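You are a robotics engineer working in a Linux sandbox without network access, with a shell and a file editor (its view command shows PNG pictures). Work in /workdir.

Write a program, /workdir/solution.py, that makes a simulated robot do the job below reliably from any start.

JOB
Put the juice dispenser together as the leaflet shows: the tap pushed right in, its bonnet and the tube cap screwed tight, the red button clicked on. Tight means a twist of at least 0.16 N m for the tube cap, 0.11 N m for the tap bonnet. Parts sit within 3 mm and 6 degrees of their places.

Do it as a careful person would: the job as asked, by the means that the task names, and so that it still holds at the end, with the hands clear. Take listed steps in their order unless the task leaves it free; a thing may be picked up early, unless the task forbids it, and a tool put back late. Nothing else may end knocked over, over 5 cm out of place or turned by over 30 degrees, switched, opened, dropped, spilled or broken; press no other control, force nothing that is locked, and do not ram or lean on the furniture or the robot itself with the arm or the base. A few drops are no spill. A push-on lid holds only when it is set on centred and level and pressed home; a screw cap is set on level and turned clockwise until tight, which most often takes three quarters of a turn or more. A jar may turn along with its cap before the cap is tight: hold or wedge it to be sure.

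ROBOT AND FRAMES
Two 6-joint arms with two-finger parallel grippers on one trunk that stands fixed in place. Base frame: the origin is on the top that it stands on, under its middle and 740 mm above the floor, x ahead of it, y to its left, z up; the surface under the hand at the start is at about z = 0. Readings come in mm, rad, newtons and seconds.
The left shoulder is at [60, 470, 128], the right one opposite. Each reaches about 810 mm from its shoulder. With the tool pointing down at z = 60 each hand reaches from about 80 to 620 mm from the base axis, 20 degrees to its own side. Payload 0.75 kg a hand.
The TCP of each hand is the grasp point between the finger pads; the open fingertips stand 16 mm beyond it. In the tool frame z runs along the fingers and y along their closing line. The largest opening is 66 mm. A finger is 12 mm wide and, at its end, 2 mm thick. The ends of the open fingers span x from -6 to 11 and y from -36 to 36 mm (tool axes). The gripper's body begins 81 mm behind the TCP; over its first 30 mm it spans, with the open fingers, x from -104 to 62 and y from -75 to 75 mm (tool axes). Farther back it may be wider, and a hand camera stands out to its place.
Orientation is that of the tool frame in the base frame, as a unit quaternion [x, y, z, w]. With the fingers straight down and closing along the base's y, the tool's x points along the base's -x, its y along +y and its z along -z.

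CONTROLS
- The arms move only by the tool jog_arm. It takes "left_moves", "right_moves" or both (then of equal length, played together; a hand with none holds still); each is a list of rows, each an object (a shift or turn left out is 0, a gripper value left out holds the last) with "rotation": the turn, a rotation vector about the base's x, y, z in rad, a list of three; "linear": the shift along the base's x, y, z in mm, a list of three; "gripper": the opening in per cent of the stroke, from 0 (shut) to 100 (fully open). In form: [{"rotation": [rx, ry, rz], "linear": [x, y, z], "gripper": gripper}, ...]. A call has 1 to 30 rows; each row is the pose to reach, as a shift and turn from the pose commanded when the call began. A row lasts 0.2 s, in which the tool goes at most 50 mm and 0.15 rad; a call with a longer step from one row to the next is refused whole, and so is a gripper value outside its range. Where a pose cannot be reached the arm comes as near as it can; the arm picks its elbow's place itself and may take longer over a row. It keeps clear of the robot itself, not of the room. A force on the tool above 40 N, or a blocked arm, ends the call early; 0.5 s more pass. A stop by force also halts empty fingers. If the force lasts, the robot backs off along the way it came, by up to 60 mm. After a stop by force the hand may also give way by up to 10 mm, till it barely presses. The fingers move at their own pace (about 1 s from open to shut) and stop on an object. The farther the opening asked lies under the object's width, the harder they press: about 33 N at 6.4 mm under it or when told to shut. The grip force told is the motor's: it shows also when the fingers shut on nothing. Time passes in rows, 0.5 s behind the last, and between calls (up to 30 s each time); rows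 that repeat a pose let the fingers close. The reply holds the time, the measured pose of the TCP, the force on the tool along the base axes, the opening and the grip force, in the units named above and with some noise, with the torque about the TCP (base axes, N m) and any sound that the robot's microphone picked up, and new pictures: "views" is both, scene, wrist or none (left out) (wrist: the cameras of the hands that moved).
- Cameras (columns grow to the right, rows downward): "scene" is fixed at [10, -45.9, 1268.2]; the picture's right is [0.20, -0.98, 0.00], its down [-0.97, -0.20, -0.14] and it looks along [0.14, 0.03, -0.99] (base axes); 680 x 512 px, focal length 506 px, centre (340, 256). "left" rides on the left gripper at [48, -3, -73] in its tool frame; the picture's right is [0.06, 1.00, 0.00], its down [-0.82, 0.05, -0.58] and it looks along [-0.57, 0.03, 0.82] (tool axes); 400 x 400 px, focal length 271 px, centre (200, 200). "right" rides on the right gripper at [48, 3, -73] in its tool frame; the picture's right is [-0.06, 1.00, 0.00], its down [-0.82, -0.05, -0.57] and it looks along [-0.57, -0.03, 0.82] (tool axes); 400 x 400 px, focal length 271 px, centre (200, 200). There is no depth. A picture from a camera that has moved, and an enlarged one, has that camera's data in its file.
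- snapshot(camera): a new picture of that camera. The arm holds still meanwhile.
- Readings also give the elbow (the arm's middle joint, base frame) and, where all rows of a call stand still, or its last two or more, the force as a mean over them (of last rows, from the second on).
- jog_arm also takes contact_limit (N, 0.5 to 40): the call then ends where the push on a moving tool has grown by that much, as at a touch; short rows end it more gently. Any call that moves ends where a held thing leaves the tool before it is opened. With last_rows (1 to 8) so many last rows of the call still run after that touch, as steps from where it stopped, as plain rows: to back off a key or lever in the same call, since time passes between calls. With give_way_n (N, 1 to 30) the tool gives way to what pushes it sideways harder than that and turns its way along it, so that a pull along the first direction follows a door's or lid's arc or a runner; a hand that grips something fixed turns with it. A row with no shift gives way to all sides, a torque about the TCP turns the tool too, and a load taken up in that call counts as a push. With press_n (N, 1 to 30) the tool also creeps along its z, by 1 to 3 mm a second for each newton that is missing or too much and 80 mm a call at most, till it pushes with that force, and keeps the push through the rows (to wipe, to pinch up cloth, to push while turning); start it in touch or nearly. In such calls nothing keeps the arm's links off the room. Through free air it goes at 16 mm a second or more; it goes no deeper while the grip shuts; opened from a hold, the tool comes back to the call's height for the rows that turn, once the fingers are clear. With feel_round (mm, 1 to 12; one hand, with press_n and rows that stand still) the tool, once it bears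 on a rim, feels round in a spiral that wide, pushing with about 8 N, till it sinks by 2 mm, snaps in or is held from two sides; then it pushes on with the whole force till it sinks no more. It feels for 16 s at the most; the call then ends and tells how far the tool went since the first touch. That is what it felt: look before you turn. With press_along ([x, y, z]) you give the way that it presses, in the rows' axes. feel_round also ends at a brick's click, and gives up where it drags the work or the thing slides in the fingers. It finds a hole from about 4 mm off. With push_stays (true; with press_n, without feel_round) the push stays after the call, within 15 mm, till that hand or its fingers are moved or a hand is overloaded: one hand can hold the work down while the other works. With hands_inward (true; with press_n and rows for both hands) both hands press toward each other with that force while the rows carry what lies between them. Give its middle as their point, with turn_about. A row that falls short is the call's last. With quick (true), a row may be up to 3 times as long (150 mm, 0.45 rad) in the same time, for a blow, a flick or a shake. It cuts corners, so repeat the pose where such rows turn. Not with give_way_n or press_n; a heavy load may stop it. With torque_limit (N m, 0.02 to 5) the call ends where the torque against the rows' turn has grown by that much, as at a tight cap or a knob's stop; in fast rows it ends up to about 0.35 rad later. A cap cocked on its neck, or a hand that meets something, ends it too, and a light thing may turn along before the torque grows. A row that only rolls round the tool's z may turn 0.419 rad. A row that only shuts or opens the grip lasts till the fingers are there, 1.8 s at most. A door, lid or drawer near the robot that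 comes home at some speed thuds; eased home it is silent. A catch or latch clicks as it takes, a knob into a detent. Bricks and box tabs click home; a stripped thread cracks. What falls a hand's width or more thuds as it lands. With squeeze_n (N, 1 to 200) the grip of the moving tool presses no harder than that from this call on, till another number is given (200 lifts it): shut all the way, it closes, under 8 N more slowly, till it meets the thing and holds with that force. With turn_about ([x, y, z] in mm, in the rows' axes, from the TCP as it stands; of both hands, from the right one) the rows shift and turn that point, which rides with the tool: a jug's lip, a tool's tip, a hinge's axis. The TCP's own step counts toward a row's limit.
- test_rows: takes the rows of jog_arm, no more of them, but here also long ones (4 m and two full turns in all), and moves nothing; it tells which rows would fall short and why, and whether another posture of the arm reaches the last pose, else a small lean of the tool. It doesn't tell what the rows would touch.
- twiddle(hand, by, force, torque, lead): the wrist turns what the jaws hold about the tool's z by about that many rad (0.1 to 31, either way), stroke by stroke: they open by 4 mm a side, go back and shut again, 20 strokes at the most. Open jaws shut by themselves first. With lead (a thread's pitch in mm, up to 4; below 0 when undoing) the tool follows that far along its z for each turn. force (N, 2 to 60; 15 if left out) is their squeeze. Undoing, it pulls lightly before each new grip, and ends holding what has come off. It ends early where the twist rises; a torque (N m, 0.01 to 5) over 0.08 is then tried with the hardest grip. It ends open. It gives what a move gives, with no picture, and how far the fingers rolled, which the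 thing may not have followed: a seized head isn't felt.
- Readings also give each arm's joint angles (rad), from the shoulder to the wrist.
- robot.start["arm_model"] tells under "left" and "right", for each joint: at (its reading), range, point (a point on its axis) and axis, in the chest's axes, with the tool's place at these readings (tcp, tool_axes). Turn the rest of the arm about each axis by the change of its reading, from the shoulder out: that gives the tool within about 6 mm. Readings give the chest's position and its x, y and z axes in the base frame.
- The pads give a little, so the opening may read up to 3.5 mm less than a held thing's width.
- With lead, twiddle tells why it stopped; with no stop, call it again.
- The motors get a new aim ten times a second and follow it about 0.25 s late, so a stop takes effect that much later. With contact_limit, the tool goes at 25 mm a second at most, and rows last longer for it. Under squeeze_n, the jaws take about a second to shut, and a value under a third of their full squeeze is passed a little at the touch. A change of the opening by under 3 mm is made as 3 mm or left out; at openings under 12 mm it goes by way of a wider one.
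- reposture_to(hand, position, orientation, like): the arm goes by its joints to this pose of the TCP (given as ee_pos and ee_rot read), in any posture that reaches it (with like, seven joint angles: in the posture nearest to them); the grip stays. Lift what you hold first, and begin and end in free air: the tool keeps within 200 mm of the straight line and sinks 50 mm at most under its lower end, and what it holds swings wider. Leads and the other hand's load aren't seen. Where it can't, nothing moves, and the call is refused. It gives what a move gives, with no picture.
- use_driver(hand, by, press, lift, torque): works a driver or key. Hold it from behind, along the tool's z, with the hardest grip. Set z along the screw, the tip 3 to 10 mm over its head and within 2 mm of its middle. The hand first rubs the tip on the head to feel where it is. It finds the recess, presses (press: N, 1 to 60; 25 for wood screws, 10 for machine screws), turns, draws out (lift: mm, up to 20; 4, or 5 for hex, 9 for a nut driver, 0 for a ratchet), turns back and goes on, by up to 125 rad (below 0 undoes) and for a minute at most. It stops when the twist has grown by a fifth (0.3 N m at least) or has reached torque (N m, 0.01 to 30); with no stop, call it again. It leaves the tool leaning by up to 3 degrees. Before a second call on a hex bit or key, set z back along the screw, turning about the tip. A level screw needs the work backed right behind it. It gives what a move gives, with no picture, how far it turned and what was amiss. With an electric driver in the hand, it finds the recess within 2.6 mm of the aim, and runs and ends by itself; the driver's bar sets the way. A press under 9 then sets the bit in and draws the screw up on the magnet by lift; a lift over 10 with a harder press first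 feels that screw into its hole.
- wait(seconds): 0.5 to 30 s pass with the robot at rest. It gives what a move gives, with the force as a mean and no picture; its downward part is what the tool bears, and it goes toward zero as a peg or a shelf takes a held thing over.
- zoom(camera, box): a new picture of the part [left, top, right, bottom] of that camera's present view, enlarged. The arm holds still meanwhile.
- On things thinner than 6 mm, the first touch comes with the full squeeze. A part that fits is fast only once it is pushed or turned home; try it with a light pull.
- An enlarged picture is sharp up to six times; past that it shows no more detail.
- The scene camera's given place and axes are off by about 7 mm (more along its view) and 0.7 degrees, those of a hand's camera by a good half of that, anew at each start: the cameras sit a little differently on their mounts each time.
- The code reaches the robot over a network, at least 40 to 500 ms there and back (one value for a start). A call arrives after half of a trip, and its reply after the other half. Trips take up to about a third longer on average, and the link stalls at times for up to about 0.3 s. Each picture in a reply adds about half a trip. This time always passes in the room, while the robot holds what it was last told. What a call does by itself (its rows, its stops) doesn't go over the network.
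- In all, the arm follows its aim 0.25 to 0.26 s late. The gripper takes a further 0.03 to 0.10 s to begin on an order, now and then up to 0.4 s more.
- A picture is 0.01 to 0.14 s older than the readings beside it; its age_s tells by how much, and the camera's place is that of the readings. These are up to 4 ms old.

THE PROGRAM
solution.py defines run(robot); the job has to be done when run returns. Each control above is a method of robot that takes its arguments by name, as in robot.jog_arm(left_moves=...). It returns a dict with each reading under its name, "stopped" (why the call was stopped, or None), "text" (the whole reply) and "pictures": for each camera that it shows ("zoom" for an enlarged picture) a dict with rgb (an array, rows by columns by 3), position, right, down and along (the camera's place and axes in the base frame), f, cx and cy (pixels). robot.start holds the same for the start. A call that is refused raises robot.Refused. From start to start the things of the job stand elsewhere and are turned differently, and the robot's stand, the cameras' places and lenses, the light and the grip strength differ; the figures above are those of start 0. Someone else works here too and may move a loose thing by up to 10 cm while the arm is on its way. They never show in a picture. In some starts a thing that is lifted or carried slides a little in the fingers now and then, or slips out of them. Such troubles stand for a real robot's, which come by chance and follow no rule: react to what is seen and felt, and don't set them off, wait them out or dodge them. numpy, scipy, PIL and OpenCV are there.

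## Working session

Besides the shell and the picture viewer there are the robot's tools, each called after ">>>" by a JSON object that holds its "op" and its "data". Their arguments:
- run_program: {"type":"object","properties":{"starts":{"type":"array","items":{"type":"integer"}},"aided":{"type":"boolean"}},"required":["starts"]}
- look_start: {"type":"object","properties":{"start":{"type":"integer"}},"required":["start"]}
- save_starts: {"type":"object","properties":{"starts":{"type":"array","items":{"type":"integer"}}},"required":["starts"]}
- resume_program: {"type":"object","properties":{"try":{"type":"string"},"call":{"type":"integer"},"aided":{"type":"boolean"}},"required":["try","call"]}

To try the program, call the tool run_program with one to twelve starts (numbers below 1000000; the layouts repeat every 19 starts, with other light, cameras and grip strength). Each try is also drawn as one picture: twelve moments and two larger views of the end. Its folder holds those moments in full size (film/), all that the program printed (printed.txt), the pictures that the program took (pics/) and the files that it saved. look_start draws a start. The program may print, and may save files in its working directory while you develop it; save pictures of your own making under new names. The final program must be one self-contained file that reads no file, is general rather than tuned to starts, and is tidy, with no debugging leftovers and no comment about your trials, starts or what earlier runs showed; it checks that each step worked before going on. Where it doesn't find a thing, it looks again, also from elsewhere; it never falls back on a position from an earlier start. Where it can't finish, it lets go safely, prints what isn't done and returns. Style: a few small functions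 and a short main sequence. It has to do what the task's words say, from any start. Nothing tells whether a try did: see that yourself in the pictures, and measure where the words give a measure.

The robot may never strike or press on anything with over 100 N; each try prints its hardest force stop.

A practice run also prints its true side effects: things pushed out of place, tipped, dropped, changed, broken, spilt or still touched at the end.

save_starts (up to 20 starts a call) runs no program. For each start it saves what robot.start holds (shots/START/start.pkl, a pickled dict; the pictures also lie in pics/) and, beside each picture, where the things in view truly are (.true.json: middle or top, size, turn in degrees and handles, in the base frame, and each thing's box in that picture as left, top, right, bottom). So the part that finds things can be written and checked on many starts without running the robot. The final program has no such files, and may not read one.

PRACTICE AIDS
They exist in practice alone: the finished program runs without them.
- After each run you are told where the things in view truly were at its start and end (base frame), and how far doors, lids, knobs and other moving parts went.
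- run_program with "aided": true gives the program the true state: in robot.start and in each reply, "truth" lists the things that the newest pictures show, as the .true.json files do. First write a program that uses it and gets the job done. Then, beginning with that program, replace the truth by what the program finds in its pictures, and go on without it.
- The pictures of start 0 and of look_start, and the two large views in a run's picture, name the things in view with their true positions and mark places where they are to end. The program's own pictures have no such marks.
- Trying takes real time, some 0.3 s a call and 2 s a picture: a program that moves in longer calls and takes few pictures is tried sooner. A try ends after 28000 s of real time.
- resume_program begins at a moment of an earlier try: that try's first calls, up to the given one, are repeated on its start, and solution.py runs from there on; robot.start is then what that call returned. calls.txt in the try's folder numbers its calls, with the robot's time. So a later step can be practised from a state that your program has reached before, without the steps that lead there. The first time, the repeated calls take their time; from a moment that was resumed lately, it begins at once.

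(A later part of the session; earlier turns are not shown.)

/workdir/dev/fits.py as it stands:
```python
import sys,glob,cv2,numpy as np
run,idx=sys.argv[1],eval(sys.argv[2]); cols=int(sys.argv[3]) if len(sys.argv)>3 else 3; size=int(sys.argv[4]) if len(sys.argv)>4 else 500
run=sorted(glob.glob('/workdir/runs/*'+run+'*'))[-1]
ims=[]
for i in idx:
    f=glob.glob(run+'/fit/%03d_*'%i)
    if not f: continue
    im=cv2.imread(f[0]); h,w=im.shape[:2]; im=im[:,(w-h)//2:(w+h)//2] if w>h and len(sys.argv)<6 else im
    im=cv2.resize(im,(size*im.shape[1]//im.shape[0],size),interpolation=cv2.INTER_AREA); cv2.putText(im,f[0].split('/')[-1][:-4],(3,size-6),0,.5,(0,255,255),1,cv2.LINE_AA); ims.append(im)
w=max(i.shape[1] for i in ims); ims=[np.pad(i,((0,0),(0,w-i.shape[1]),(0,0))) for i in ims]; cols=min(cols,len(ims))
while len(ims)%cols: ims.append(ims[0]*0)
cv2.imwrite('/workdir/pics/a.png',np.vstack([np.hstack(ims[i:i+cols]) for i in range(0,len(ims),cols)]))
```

```bash
cd /workdir; cat $(ls -d runs/* | tail -1)/log.txt;  python3 dev/fits.py 030 "[3,5,6,7,8,9,11,13]" 4 450
```

```text
  fit 0 right bonnet score 0.53 n 90 surprise 0.5 moved [ 1.1 -4.1  0.1 -0.   0.   0. ] vs truth [-0.1 -2.   0.1 -0.   0.   0. ]
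  fit 1 right bonnet score 0.55 n 108 surprise 0.2 moved [-0.1 -0.1  0.   0.   0.  -0. ] vs truth [-0.2 -2.   0.   0.   0.  -0. ]
  fit 2 right bonnet score 0.54 n 89 surprise 0.8 moved [ 0.2 -0.5 -0.1 -0.4 -1.7  0. ] vs truth [ 0.  -2.1 -0.8 -0.2 -2.1 -0.1]
True
grip [-0.5 -0.6  1.2  0.8 -1.7 -0.1]
brace -0.651461851894378 [ -27.1   61.6  132.3 -115.    88.3  -32.1]
  fit 3 left tank score 0.42 n 82 surprise 0.7 moved [ 0.2  0.4  0.3 -0.1  0.1  0. ] vs truth [1.9 1.6 0.5 0.  0.5 0.7]
touch left at [327.3 -20.  268.1] err [ 0.4 -0.7  0.   0.  -0.   0.1] F [ 2.3 -1.2  7.1] M [0.19, 0.1, -0.09] gap 0.0
short -0.09377627477317674
braced left at [327.2 -20.1 267.9] err [ 0.4 -0.8 -0.1 -0.9 -0.3  0.7] F [ 2.5 -1.7 14.2] M [-0.09, 0.13, -0.06] gap 0.0
lag [ 1.8 -6.9 -5.1]
  TRUTH tank [249.0, -27.0, 195.0] yaw -103.0 tilt 0 [135.0, 255.0] in stand [  0.1   1.9 135.    0.    0.    0. ]
  TRUTH tap [162.0, -7.0, 150.0] yaw -103.0 tilt 1 [122.0, 179.0] in stand [   0.2 -120.6  154.3    0.     0.     0. ]
  fit 4 right bonnet score 0.47 n 88 surprise 1.3 moved [-1.3 -0.7  1.  -1.3  2.8  0. ] vs truth [ 3.6 -2.5  0.1 -0.8  2.3 -1.1]
  fit 5 right tap score 0.42 n 77 surprise 3.9 moved [-7.1  4.4  0.4  0.  -0.1  0.1] vs truth [ -0.3   7.9 -12.1   0.7   0.5   1.9]
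  fit 6 right plunger score 0.41 n 44 surprise 1.0 moved [ 1.3  1.   0.1 -0.4 -0.3  0. ] vs truth [ -3.1   8.7 -13.4  -0.    0.5  89.9]
  fit 7 right bonnet score 0.63 n 88 surprise 0.5 moved [-0.4 -0.   0.5 -0.2 -0.3 -0. ] vs truth [ 3.3 -2.9  0.4  1.2 -0.3 -0.8]
  fit 8 right tap score 0.52 n 145 surprise 3.1 moved [ 1.9 -1.2 -0.  -0.2 -0.5 -1.4] vs truth [ 0.6  6.3 -6.2  0.5  0.   0.6]
  fit 9 right plunger score 0.39 n 28 surprise 0.8 moved [-0.3 -0.5 -0.1  0.2  0.  -0. ] vs truth [-4.   5.7 -7.6  0.1  0.7 89.8]
  fit 10 right bonnet score 0.56 n 84 surprise 0.6 moved [-0.4  0.1  0.4  0.1  1.5  0. ] vs truth [ 2.7 -2.9  0.8 -0.7  1.2 -1.5]
  fit 11 right tap score 0.31 n 61 surprise 0.3 moved [-0.2 -0.1  0.1 -0.1  0.1 -0. ] vs truth [-5.   7.9 -0.   0.5  0.2 -0.4]
  fit 12 right plunger score 0.00 n 0 surprise -1.0 moved [ 0. -0.  0. -0. -0. -0.] vs truth [-8.7  1.  -0.5 -0.   0.5 90.8]
hover right at [147.8  -2.3 217.4] err [ 0.9  0.1 -1.1  0.1 -0.  -0.3] F [11.7 15.   6.5] M [-0.04, -0.27, 0.0] gap 31.0
  TRUTH bonnet [146.0, 0.0, 208.0] yaw -10.0 tilt 19 [194.0, 222.0] in stand [  -3.  -115.8  200.     0.     0.    93. ]
  TRUTH plunger [134.0, -4.0, 173.0] yaw 168.0 tilt 10 [147.0, 199.0] in stand [   3.6 -126.6  148.     0.     0.   -89. ]
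  TRUTH tap [158.0, -8.0, 150.0] yaw -102.0 tilt 2 [121.0, 179.0] in stand [   2.5 -124.3  154.3    0.     0.     1. ]
CHECKPOINT bohover call 387
at 2 right at [150.8  -1.4 200.2] err [ 3.9  1.   4.8  0.2  0.6 -0.4] F [9.1 3.4 8. ] M [-0.19, -0.15, 0.04] gap 31.0
  TRUTH bonnet [150.0, 1.0, 190.0] yaw -9.0 tilt 15 [177.0, 203.0] in stand [  -4.9 -112.1  182.     0.     0.    94. ]
  TRUTH plunger [134.0, -4.0, 173.0] yaw 168.0 tilt 10 [147.0, 199.0] in stand [   3.6 -126.6  148.     0.     0.   -89. ]
  TRUTH tap [158.0, -8.0, 150.0] yaw -102.0 tilt 2 [121.0, 179.0] in stand [   2.5 -124.3  154.3    0.     0.     1. ]
short -0.0407160815618397
pushed right at [150.3  -1.1 195.4] err [ 3.4  1.3 -0.   1.1  0.5 -0.8] F [11.   8.9 14.1] M [-0.24, 0.03, 0.03] gap 30.9
  TRUTH bonnet [151.0, 2.0, 186.0] yaw -8.0 tilt 1 [178.0, 195.0] in stand [  -6.1 -111.4  178.     0.     0.    95. ]
  TRUTH plunger [133.0, -4.0, 173.0] yaw 169.0 tilt 9 [147.0, 199.0] in stand [   3.8 -127.6  148.     0.     0.   -88. ]
  TRUTH tap [157.0, -8.0, 150.0] yaw -102.0 tilt 2 [121.0, 179.0] in stand [   2.7 -125.3  154.3    0.     0.     1. ]
  TRUTH tank [246.0, -27.0, 195.0] yaw -102.0 tilt 0 [135.0, 255.0] in stand [  0.6  -1.  135.    0.    0.    1. ]
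zoom (400, 400, 3) 774.2
CHECKPOINT boset call 395
```

View /workdir/pics/a.png

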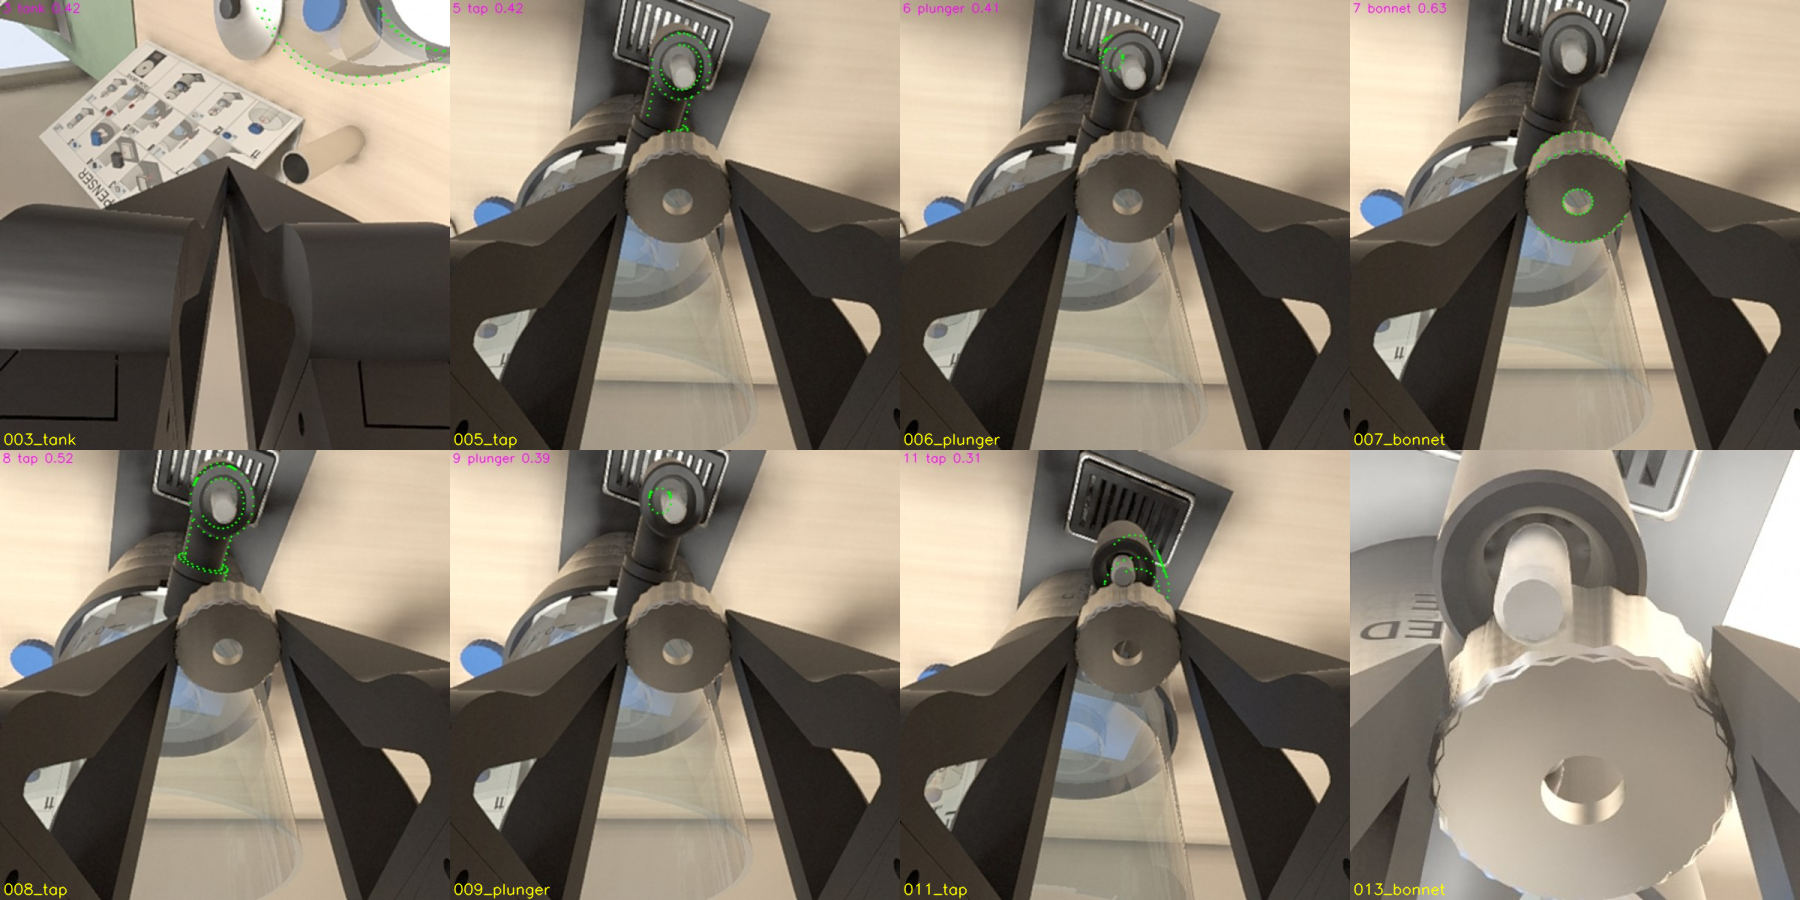

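```bash
cd /workdir; ls; ls src dev runs | head -100; wc -l src/*.py dev/*.py; cat src/a_geometry.py src/b_parts.py
```

```text
dev
pics
runs
shots
solution.py
src
start0
tool_a.py
tool_layouts.py
dev:
__pycache__
build.py
dbg.py
ex.py
fits.py
kin.py
lib0.py
meas.py
plot.py
sheet.py
showlog.py
sol.py
t1.py
t2.pkl
t2.py
t3.pkl
t3.py
t4.py
t5.py
t6.py
t7.py
vis0.py

runs:
001_start0
003_start14
004_start14
005_start14
006_start14
007_start14
008_start14
009_start14
009_start3
009_start33
010_start16
011_start16
012_start16
013_start16
014_start16
015_start16
016_start16
017_start16
018_start16
019_start16
020_start16
021_start16
022_start16
023_start16
024_start16
025_start16
026_start16
027_start16
028_start16
029_start16
030_start16

src:
a_geometry.py
b_parts.py
c_vision.py
d_robot.py
e_handling.py
   255 src/a_geometry.py
    38 src/b_parts.py
   236 src/c_vision.py
   287 src/d_robot.py
   121 src/e_handling.py
     2 dev/build.py
    89 dev/dbg.py
    41 dev/ex.py
    12 dev/fits.py
    21 dev/kin.py
    92 dev/lib0.py
    32 dev/meas.py
    18 dev/plot.py
    15 dev/sheet.py
    11 dev/showlog.py
   937 dev/sol.py
    16 dev/t1.py
    18 dev/t2.py
    21 dev/t3.py
    33 dev/t4.py
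    34 dev/t5.py
    61 dev/t6.py
    22 dev/t7.py
   164 dev/vis0.py
  2576 total
"""Assemble the juice dispenser in the order of its leaflet.

Lengths are in mm and angles in rad. Poses are 4x4 matrices in the base frame.
Things are located by fitting edge models to pictures; the same fits calibrate
the arms and the cameras while the job goes on.
"""
import cv2
import numpy as np
from scipy.sparse.csgraph import dijkstra
from scipy.spatial.transform import Rotation

PI = np.pi
X, Y, Z = range(3)


class Trouble(Exception):
    """A step did not work."""


# ---------------------------------------------------------------- poses

def shift(x=0.0, y=0.0, z=0.0):
    pose = np.eye(4)
    pose[:3, 3] = x, y, z
    return pose


def turn(axis, angle):
    """Rotation about a coordinate axis; an array of angles gives an array of poses."""
    i, j = (axis + 1) % 3, (axis + 2) % 3
    pose = np.tile(np.eye(4), np.shape(angle) + (1, 1))
    pose[..., i, i] = pose[..., j, j] = np.cos(angle)
    pose[..., j, i] = np.sin(angle)
    pose[..., i, j] = -np.sin(angle)
    return pose


inv = np.linalg.inv
norm = np.linalg.norm


def apply(pose, points):
    return points @ np.swapaxes(pose[..., :3, :3], -1, -2) + (pose[..., None, :3, 3] if pose.ndim > 2 else pose[:3, 3])


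def to_vector(pose):
    """Shift and rotation vector of a pose."""
    return np.r_[pose[:3, 3], Rotation.from_matrix(pose[:3, :3]).as_rotvec()]


def to_pose(vector):
    pose = shift(*vector[:3])
    pose[:3, :3] = Rotation.from_rotvec(vector[3:]).as_matrix()
    return pose


def nudged(pose, motion):
    """The pose shifted along the base's axes and turned about them at its own origin."""
    return shift(*pose[:3, 3]) @ to_pose(motion) @ shift(*-pose[:3, 3]) @ pose


def adjoint(pose):
    """Carries a small motion from the frame of the pose to its parent frame."""
    rotation = pose[:3, :3]
    return np.block([[rotation, np.cross(pose[:3, 3], rotation.T).T], [np.zeros((3, 3)), rotation]])


def apart(a, b):
    """Distance and angle between two poses."""
    offset = to_vector(inv(a) @ b)
    return norm(offset[:3]), norm(offset[3:])


def between(a, b, length, angle):
    """Poses on the straight way from a to b, ending with b, no farther apart than given."""
    motion = to_vector(inv(a) @ b)
    count = int(max(norm(motion[:3]) / length, norm(motion[3:]) / angle)) + 1
    return [a @ to_pose(motion * (k + 1) / count) for k in range(count)]


def heading(pose):
    return np.arctan2(pose[1, 0], pose[0, 0])


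def circle(count):
    return np.arange(count) * 2 * PI / count


# ---------------------------------------------------------------- arm kinematics

SHOULDER = {1: np.array([60, 470, 128.0]), -1: np.array([60, -470, 128.0])}
UPPER_ARM, FOREARM, HAND = (59.55, 0, 300), 300, 199.7
AXES = (Z, Y, Y, Z, Y, Z)
LOWEST = np.array([-2.9, -1.7, 0.45, -2.9, 0.2, -2.95])
HIGHEST = np.array([2.9, 1.17, 2.9, 2.9, 2.1, 2.95])


def chain(side, q):
    """Frames of the six joints and of the tool; side is 1 for the left arm, -1 for the right."""
    links = (0, 0, 0), UPPER_ARM, (0, 0, FOREARM), (0, 0, 0), (0, 0, 0), (0, 0, HAND)
    pose, frames = shift(*SHOULDER[side]), []
    for j, axis in enumerate(AXES):
        frames.append(pose @ turn(axis, q[..., j] * (-side if axis == Z else 1)))
        pose = frames[-1] @ shift(*links[j])
    return frames + [pose]


def joints_for(side, pose):
    """Inverse kinematics, not a number where the pose is out of reach."""
    wrist = pose[..., :3, 3] - HAND * pose[..., :3, 2] - SHOULDER[side]
    x, y, z = np.moveaxis(wrist, -1, 0)
    upper, bend = norm(UPPER_ARM), np.arctan2(UPPER_ARM[0], UPPER_ARM[2])
    with np.errstate(invalid='ignore'):
        elbow = np.arccos((x * x + y * y + z * z - upper ** 2 - FOREARM ** 2) / (2 * upper * FOREARM))
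    waist = np.arctan2(y, x)
    lean = np.arctan2(np.hypot(x, y), z) - np.arctan2(FOREARM * np.sin(elbow), upper + FOREARM * np.cos(elbow))
    rest = turn(Y, -lean - elbow) @ turn(Z, -waist) @ pose
    return np.stack([-side * waist, lean - bend, elbow + bend,
                     -side * np.arctan2(rest[..., 1, 2], rest[..., 0, 2]),
                     np.arccos(np.clip(rest[..., 2, 2], -1, 1)),
                     -side * np.arctan2(rest[..., 2, 1], -rest[..., 2, 0])], -1)


def slack(q):
    """How far the joints stay from their limits; negative where they cannot be used."""
    return np.nan_to_num(np.minimum(q - LOWEST, HIGHEST - q), nan=-1.0).min(-1)


# ---------------------------------------------------------------- shapes

class Box:
    """A solid block standing on its centre point; drawn tells which of its edges show."""

    def __init__(self, size, place=np.eye(4), drawn='all'):
        self.half = np.array(size, float) / 2
        self.place, self.drawn, self.solid, self.opaque = place @ shift(z=self.half[Z]), drawn, True, True

    def edges(self, eye, step):
        points, ways = [], []
        for axis in range(3):
            count = max(1, round(2 * self.half[axis] / step))
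            for u, v in (-1, -1), (-1, 1), (1, -1), (1, 1):
                edge = np.zeros((count, 3))
                edge[:, axis] = ((np.arange(count) + 0.5) / count * 2 - 1) * 0.95
                edge[:, (axis + 1) % 3], edge[:, (axis + 2) % 3] = u, v
                if self.drawn == 'all' or edge[0, Z] > -1:
                    points.append(edge * self.half)
                    ways.append(np.tile(np.eye(3)[axis], (count, 1)))
        return np.vstack(points), np.vstack(ways)

    def hides(self, eye, rays, grow):
        with np.errstate(all='ignore'):
            a, b = (-self.half - grow - eye) / rays, (self.half + grow - eye) / rays
        return np.maximum(np.minimum(a, b).max(1), 0) < np.minimum(np.maximum(a, b).min(1), 1)

    def distance(self, points):
        beyond = np.abs(points) - self.half
        return norm(np.maximum(beyond, 0), axis=-1) + np.minimum(beyond.max(-1), 0)


class Tube:
    """A cylinder along z from bottom to top, hollow if it has a bore."""

    def __init__(self, radius, bottom, top, bore=0, place=np.eye(4), drawn='all', opaque=True):
        self.radius, self.bottom, self.top, self.bore = radius, bottom, top, bore
        self.place, self.drawn, self.solid, self.opaque = place, drawn, True, opaque

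    def edges(self, eye, step):
        points, ways = [], []
        for radius in filter(None, (self.radius, self.bore)):
            a = circle(max(12, int(2 * PI * radius / step)))
            for z in {'all': (self.bottom, self.top), 'top': (self.top,), 'sides': ()}[self.drawn]:
                points.append(np.c_[radius * np.cos(a), radius * np.sin(a), 0 * a + z])
                ways.append(np.c_[-np.sin(a), np.cos(a), 0 * a])
        count = max(1, int((self.top - self.bottom) / step))
        z = self.bottom + (np.arange(count) + 0.5) / count * (self.top - self.bottom)
        for sign in -1, 1:
            a = np.arctan2(eye[Y], eye[X]) + sign * np.arccos(self.radius / max(norm(eye[:2]), self.radius))
            points.append(np.c_[0 * z + self.radius * np.cos(a), 0 * z + self.radius * np.sin(a), z])
            ways.append(np.tile([0, 0, 1.0], (count, 1)))
            if norm(eye[:2]) < self.radius + 2:
                points[-1], ways[-1] = points[-1][:0], ways[-1][:0]
        return np.vstack(points), np.vstack(ways)

    def hides(self, eye, rays, grow):
        def within(radius):
            a, b = (rays[:, :2] ** 2).sum(1) + 1e-12, rays[:, :2] @ eye[:2]
            root = np.sqrt(np.maximum(b * b - a * (eye[:2] @ eye[:2] - radius ** 2), 0))
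            return (-b - root) / a, (-b + root) / a
        with np.errstate(all='ignore'):
            u, v = (self.bottom - grow - eye[Z]) / rays[:, Z], (self.top + grow - eye[Z]) / rays[:, Z]
        enter, leave = within(self.radius + grow)
        enter = np.maximum(np.maximum(enter, np.minimum(u, v)), 0)
        leave = np.minimum(np.minimum(leave, np.maximum(u, v)), 1)
        first, last = within(max(self.bore - grow, 0))
        return (enter < leave) & ((enter < first) | (leave > last))

    def distance(self, points):
        r, z = norm(points[..., :2], axis=-1), points[..., Z]
        sideways = np.maximum(r - self.radius, self.bore - r) if self.bore else r - self.radius
        along = np.maximum(z - self.top, self.bottom - z)
        return np.hypot(np.maximum(sideways, 0), np.maximum(along, 0)) + np.minimum(np.maximum(sideways, along), 0)


class Line:
    """Visible edges through the given corners, without a body; dark says that their left side is the darker."""

    def __init__(self, corners, dark=False):
        self.corners, self.dark = np.array(corners, float), dark
        self.place, self.drawn, self.solid, self.opaque = np.eye(4), 'all', False, False

    def edges(self, eye, step):
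        points, ways = [], []
        for a, b in zip(self.corners, self.corners[1:]):
            count = max(1, round(norm(b - a) / step))
            points.append(a + (np.arange(count)[:, None] + 0.5) / count * (b - a))
            ways.append(np.tile((b - a) / norm(b - a), (count, 1)))
        return np.vstack(points), np.vstack(ways)


def rectangle(width, depth, z, x=0.0, y=0.0, dark=False):
    return Line([(x + u * width / 2, y + v * depth / 2, z) for u, v in ((-1, -1), (1, -1), (1, 1), (-1, 1), (-1, -1))], dark)


def ring(radius, z, dark=False):
    return Line([(radius * np.cos(a), radius * np.sin(a), z) for a in np.linspace(0, 2 * PI, 13 + int(2 * radius))], dark)


def hidden(model, eye, points, grow=-0.15):
    """Which points the model hides from the eye, all in the model's frame."""
    result = np.zeros(len(points), bool)
    for shape in model:
        if shape.opaque:
            into = inv(shape.place)
            origin = apply(into, eye)
            result |= shape.hides(origin, apply(into, points) - origin, grow)
    return result


def outline(model, eye, step):
    """Points on the edges that the eye sees, the directions of these edges, and which have a dark side."""
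    points, ways, dark = [], [], []
    for shape in model:
        if shape.drawn:
            p, w = shape.edges(apply(inv(shape.place), eye), step)
            points.append(apply(shape.place, p))
            ways.append(w @ shape.place[:3, :3].T)
            dark += [getattr(shape, 'dark', False)] * len(p)
    points, ways = np.vstack(points), np.vstack(ways)
    seen = ~hidden(model, eye, points)
    return points[seen], ways[seen], np.array(dark)[seen]


def distance(model, pose, points):
    return np.min([s.distance(apply(inv(pose @ s.place), points)) for s in model if s.solid], axis=0)


# ---------------------------------------------------------------- the parts
# A part's origin is the middle of its foot. The stand's lies under its column and
# the tap's where its two axes cross. The front of stand, tank and tap is their -y.

ALONG_Y = turn(X, -PI / 2)
HEXAGON = [np.array([np.cos(a), 0, np.sin(a)]) for a in np.arange(7) * PI / 3 + PI / 6]
SPIGOT_HEIGHT, TAP_OUT = 22.0, 121.5
MODELS = {
    'stand': [Box((148, 236, 10), shift(y=-44.3), 'top'), Tube(71, 10, 112), Tube(71, 112, 147, 67, drawn='top'),
              ring(66.9, 112.1), rectangle(93, 57, 10, y=-TAP_OUT)]
    + [Box((21.2, 16.2, 23), shift(x, y, 112)) for x in (-28.9, 28.9) for y in (-37.4, 37.4)]
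    + [Box((10.8, 43, 23), shift(x, 0, 112)) for x in (-54.1, 54.1)],
    'pan': [Box((90, 56, 3), drawn=None), rectangle(90, 56, 15.5), rectangle(85, 51, 15.5)]
    + [Box((90, 2.5, 15), shift(y=y), None) for y in (-26.7, 26.7)]
    + [Box((2.5, 56, 15), shift(x=x), None) for x in (-43.7, 43.7)],
    'grid': [Box((80, 46, 21), drawn='top')] + [rectangle(4.2, 35, 21, x, dark=True) for x in range(-32, 33, 8)],
    'block': [Box((95, 56, 21), drawn='top')],
    'tank': [Tube(65, 0, 120, 62, drawn='top', opaque=False), Tube(65, 0, 3, opaque=False),
             Tube(25.3, 3, 21, 21.1, drawn='top', opaque=False),
             Tube(12.9, -87.3, -63, place=shift(z=SPIGOT_HEIGHT) @ ALONG_Y),
             Line([9.9 * c + (0, -87.4, SPIGOT_HEIGHT) for c in HEXAGON], dark=True)],
    'tap': [Tube(12, -16, 22.5), ring(8.3, 23), Tube(5.8, -32, -16), Tube(9.5, 8, 29, place=ALONG_Y), Tube(12.3, 29, 34, place=ALONG_Y),
            Tube(8, 34, 55, place=ALONG_Y, drawn=None), Line([9.3 * c + (0, 54.5, 0) for c in HEXAGON])]
    + [Line([9.3 * c + (0, y, 0) for y in (35, 54)]) for c in HEXAGON[:6]],
    'plunger': [Tube(6.1, 0, 24), Tube(3.5, 24, 49.5)],
    'bonnet': [Tube(15.9, 0, 15.4), ring(4.5, 16)],
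    'button': [Tube(11, 0, 13, drawn='top'), Tube(8, 13, 16, drawn='top')],
    'tube': [Tube(20, 0, 120, 18.3)],
    'cap': [Tube(24.3, 0, 16, drawn='top')],
    'lid': [Tube(67, 6, 8), Tube(45, 0, 18, drawn=None), Tube(20, 18, 28, drawn=None, opaque=False), Tube(12.7, 33, 46.5)],
    'holder': [Box((110, 80, 22), drawn='top'), Tube(6.6, 21, 22.05, place=shift(-30, -21), drawn='top'),
               Box((20, 8, 7), shift(-28, 27, 22), None)],
    'leaflet': [Box((420, 193, 100)), Box((420, 130, 180), shift(y=31)), Box((420, 70, 265), shift(y=61))],
    'pole': [Tube(50, 0, 60), Tube(25, 0, 1300)],
}
CLARITY = {'tank': 0.45}
```

```bash
cd /workdir; cat src/c_vision.py
```

```text
# ---------------------------------------------------------------- pictures

class View:
    """A picture with its camera data. Hand pictures know the arm's joints and mask its fingers."""

    def __init__(self, picture, arm=None):
        self.rgb, self.f = picture['rgb'], picture['f']
        self.centre = np.array([picture['cx'], picture['cy']]) - 0.5
        self.size = np.array(self.rgb.shape[1::-1])
        self.image = cv2.GaussianBlur(16 * np.sqrt(self.rgb.astype(np.float32) + 8), (0, 0), 0.7)
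        u, _, v = np.linalg.svd(np.c_[picture['right'], picture['down'], picture['along']])
        self.mount = shift(*picture['position'])
        self.mount[:3, :3] = u @ v
        self.arm, self.blockers, self.maps = arm, [], None
        self.mask = np.zeros(self.rgb.shape[:2], np.uint8)
        if arm:
            self.q, self.mount = arm.q, inv(arm.reading) @ self.mount

    def pixels(self, points):
        return self.centre + self.f * points[..., :2] / np.maximum(points[..., 2:], 1)

    def rays(self, pixels):
        return np.concatenate([(pixels - self.centre) / self.f, np.ones_like(pixels[..., :1])], -1)

    def cover(self, points):
        """Masks the convex body with these corners, given in the camera's frame."""
        corners = np.clip(self.pixels(points), -1e4, 1e4).astype(np.int32)
        cv2.fillConvexPoly(self.mask, cv2.convexHull(corners), 1)

    def shows(self, points):
        """Which points, in the camera's frame, are in the picture and behind nothing known."""
        uv = self.pixels(points)
        ok = (points[:, Z] > 10) & (uv > 2).all(1) & (uv < self.size - 3).all(1)
        ok[ok] = self.mask[uv[ok, 1].astype(int), uv[ok, 0].astype(int)] == 0
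        for model, pose in self.blockers:
            into = inv(pose)
            ok[ok] = ~hidden(model, into[:3, 3], apply(into, points[ok]), 0.3)
        return ok

    def project(self, model, pose, spacing=4):
        """A model's edge points that show: in its own frame, in the camera's and in the picture, with their normals."""
        own, ways, dark = outline(model, inv(pose)[:3, 3], spacing * max(norm(pose[:3, 3]), 60) / self.f)
        points = apply(pose, own)
        uv, ok = self.pixels(points), self.shows(points)
        along = self.pixels(points + 0.1 * ways @ pose[:3, :3].T) - uv
        normals = along[:, ::-1] * (-1, 1) / (norm(along, axis=1, keepdims=True) + 1e-12)
        return own[ok], points[ok], uv[ok], normals[ok], dark[ok]

    def sample(self, uv):
        uv = uv.astype(np.float32)
        return cv2.remap(self.image, uv[..., 0], uv[..., 1], cv2.INTER_LINEAR, borderMode=cv2.BORDER_REPLICATE)

    def nearest_edges(self, uv, normals, dark, reach):
        """For each point the offset to the likeliest edge along its normal, and a weight."""
        steps = np.arange(-reach - 1, reach + 1.01, 0.5)
        across = uv[:, None] + steps[:, None] * normals[:, None]
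        along = normals[:, None, ::-1] * (1, -1)
        profile = np.mean([self.sample(across + k * along) for k in (-1.5, 0, 1.5)], axis=0)
        rise = profile[:, 2:] - profile[:, :-2]
        slope = norm(rise, axis=2) * ~(dark[:, None] & (rise.sum(2) < 0))
        before, here, after = slope[:, :-2], slope[:, 1:-1], slope[:, 2:]
        merit = ((here >= before) & (here > after)) * here / (here + 12) * np.exp(-1.4 * (steps[2:-2] / reach) ** 2)
        best = np.arange(len(uv)), merit.argmax(1)
        a, b, c = before[best], here[best], after[best]
        offset = steps[2:-2][best[1]] + 0.5 * np.clip(0.5 * (a - c) / np.minimum(a - 2 * b + c, -1e-6), -0.5, 0.5)
        return offset, (merit[best] > 0) * b * b / (b * b + 36)


def edge_maps(image, blur):
    """How clearly each pixel lies on an edge whose normal has one of eight directions."""
    gx, gy = cv2.Sobel(image, cv2.CV_32F, 1, 0) / 8, cv2.Sobel(image, cv2.CV_32F, 0, 1) / 8
    xx, xy, yy = (gx * gx).sum(2), (gx * gy).sum(2), (gy * gy).sum(2)
    maps = []
    for a in circle(16)[:8]:
        energy = np.float32(np.cos(a) ** 2 * xx + np.sin(2 * a) * xy + np.sin(a) ** 2 * yy)
        clear = (energy / (xx + yy + 1e-3)) ** 4 * energy / (energy + 50)
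        maps.append(cv2.GaussianBlur(cv2.dilate(clear, np.ones((3, 3))), (0, 0), blur))
    return maps


def direction_bins(normals):
    return np.round(np.arctan2(normals[:, 1], normals[:, 0]) * 8 / PI).astype(int) % 8


def peaks(scores, count, spacing):
    scores = scores.copy()
    for _ in range(count):
        v, u = np.unravel_index(scores.argmax(), scores.shape)
        yield u, v, scores[v, u]
        scores[max(0, v - spacing):v + spacing + 1, max(0, u - spacing):u + spacing + 1] = -np.inf


def likely_shifts(view, model, pose, radius):
    """The picture shifts within the radius at which the model's outline matches best."""
    _, _, uv, normals, _ = view.project(model, pose, 6)
    if view.maps is None:
        view.maps = [np.where(view.mask, 0.15, m) for m in edge_maps(view.image, 1.5)]
    maps = [np.pad(m, radius, constant_values=0.15) for m in view.maps]
    scores = np.zeros((2 * radius + 1, 2 * radius + 1))
    for (u, v), k in zip(np.round(uv).astype(int), direction_bins(normals)):
        scores += maps[k][v:v + 2 * radius + 1, u:u + 2 * radius + 1]
    return [np.array([u, v]) - radius for u, v, _ in peaks(scores, 3, 4)]


SIZE_ERROR = 0.2


class Fit:
    """A model's pose in the camera's frame, refined on the picture's edges from an uncertain guess."""

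    def __init__(self, view, model, guess, covariance, reach, jump=None):
        self.pose, self.score, self.count, self.settled = guess, 0.0, 0, False
        prior = inv(covariance)
        for radius in [r for r in (12, 9, 7, 5, 4, 3) if r <= reach] + [2.5, 2, 1.5]:
            own, points, uv, normals, dark = view.project(model, self.pose)
            if len(uv) < 10:
                return
            slope = np.c_[normals, -(normals * points[:, :2]).sum(1) / points[:, Z]] * view.f / points[:, Z:]
            slope = slope @ self.pose[:3, :3]
            jacobian = np.c_[slope, np.cross(own, slope)]
            if jump is None:
                offset, weight = view.nearest_edges(uv, normals, dark, radius)
            else:
                offset, weight, jump = normals @ jump, np.full(len(uv), 0.03), None
            misfit = offset * (weight[0] != 0.03)
            depth = np.r_[own.mean(0) - inv(self.pose)[:3, 3], 0, 0, 0] * SIZE_ERROR / norm(own.std(0))
            for _ in range(4):
                weighted = jacobian.T * (weight / (1 + (misfit / (0.4 * radius)) ** 2) ** 2)
                damped = np.linalg.solve(np.eye(6) + weighted @ jacobian @ np.outer(depth, depth), weighted)
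                information, pull = damped @ jacobian, damped @ offset
                step = np.linalg.solve(information + prior, pull - prior @ to_vector(inv(guess) @ self.pose))
                misfit = offset - jacobian @ step
            self.pose = self.pose @ to_pose(step)
        self.information, self.pull = information, pull - information @ step
        self.count, self.score = len(uv), float(np.mean(weight * np.exp(-misfit ** 2)))
        error = to_vector(inv(guess) @ self.pose)
        self.surprise = float(np.sqrt(error @ prior @ error))


def best_fit(view, model, guess, covariance):
    """Fits the model, searching as widely as the covariance of the guess calls for."""
    spread = guess[:3, :3] @ covariance[:3, :3] @ guess[:3, :3].T
    radius = int(3 * np.sqrt(spread[X, X] + spread[Y, Y]) * view.f / max(guess[Z, 3], 50))
    fits = [Fit(view, model, guess, covariance, radius)]
    if radius > 5:
        fits += [Fit(view, model, guess, covariance, radius / 3 + 3, jump)
                 for jump in likely_shifts(view, model, guess, min(radius, 90))]
    return max(fits, key=lambda fit: fit.score and fit.score - 0.002 * fit.surprise ** 2)


# ---------------------------------------------------------------- calibration

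def spread(sideways, up, tilt, yaw):
    """Covariance of a pose in its own frame."""
    return np.diag(np.square([sideways, sideways, up, tilt, tilt, yaw]))


class Survey:
    """Least squares over all sightings for joint offsets, camera mounts and resting things.

    The unknowns are six joint offsets and six mount errors for each arm, six errors
    of the scene camera, and six more for each place at which a thing has rested.
    """
    ARM = [0.02, 0.02, 0.02, 0.06, 0.05, 0.01] + [4] * 3 + [0.007] * 3
    SIGMA = np.array(2 * ARM + [7, 7, 12] + [0.012] * 3)
    CAMERA_NOISE, MODEL_NOISE = spread(0.5, 0.5, 0.002, 0.002), spread(0.2, 0.5, 0.004, 0.003)

    def __init__(self):
        self.errors, self.covariance = np.zeros(30), np.diag(self.SIGMA ** 2)
        self.places, self.priors, self.sightings = [], [], []

    def offsets(self, side):
        return self.errors[6 - 6 * side:][:6]

    def mount(self, view):
        return view.mount @ to_pose(self.errors[12 - 6 * view.arm.side if view.arm else 24:][:6])

    def camera(self, view):
        """The camera's pose, and how it moves with the thirty calibration errors."""
        jacobian = np.zeros((6, 30))
        if not view.arm:
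            jacobian[:, 24:] = np.eye(6)
            return self.mount(view), jacobian
        side, first = view.arm.side, 6 - 6 * view.arm.side
        frames = chain(side, view.q + self.offsets(side))
        pose = frames[-1] @ self.mount(view)
        for j, axis in enumerate(AXES):
            jacobian[:, first + j] = adjoint(inv(pose) @ frames[j])[:, 3 + axis] * (-side if axis == Z else 1)
        jacobian[:, first + 6:first + 12] = np.eye(6)
        return pose, jacobian

    def add_place(self, pose, covariance):
        self.places.append(pose)
        self.priors.append((pose, inv(covariance)))
        self.covariance = np.pad(self.covariance, (0, 6))
        self.covariance[-6:, -6:] = covariance
        return len(self.places) - 1

    def linearise(self, view, place):
        """A place as the camera should see it, its unknowns, its Jacobian and the noise left over."""
        camera, jacobian = self.camera(view)
        pose = inv(camera) @ self.places[place]
        carry = adjoint(inv(pose))
        unknowns = np.r_[0:30, 30 + 6 * place:36 + 6 * place]
        noise = carry @ self.CAMERA_NOISE @ carry.T + self.MODEL_NOISE
        return pose, unknowns, np.c_[-carry @ jacobian, np.eye(6)], noise

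    def predict(self, view, place):
        pose, unknowns, jacobian, noise = self.linearise(view, place)
        return pose, jacobian @ self.covariance[np.ix_(unknowns, unknowns)] @ jacobian.T + noise

    def add(self, view, place, fit):
        self.sightings.append((view, place, fit))

    def solve(self):
        for _ in range(2):
            size = len(self.covariance)
            normal, pull = np.zeros((size, size)), np.zeros(size)
            normal[:30, :30], pull[:30] = np.diag(self.SIGMA ** -2), -self.errors / self.SIGMA ** 2
            for k, (pose, weight) in enumerate(self.priors):
                own = slice(30 + 6 * k, 36 + 6 * k)
                normal[own, own], pull[own] = weight, -weight @ to_vector(inv(pose) @ self.places[k])
            for view, place, fit in self.sightings:
                pose, unknowns, jacobian, noise = self.linearise(view, place)
                damp = inv(np.eye(6) + fit.information @ noise)
                weight, error = damp @ fit.information, to_vector(inv(pose) @ fit.pose)
                trust = 1 / (1 + error @ weight @ error / 15) if fit.settled else 1
                normal[np.ix_(unknowns, unknowns)] += trust * jacobian.T @ weight @ jacobian
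                pull[unknowns] += trust * jacobian.T @ (weight @ error + damp @ fit.pull)
                fit.settled = True
            self.covariance = inv(normal)
            step = self.covariance @ pull
            self.errors += step[:30]
            self.places = [pose @ to_pose(d) for pose, d in zip(self.places, step[30:].reshape(-1, 6))]
```

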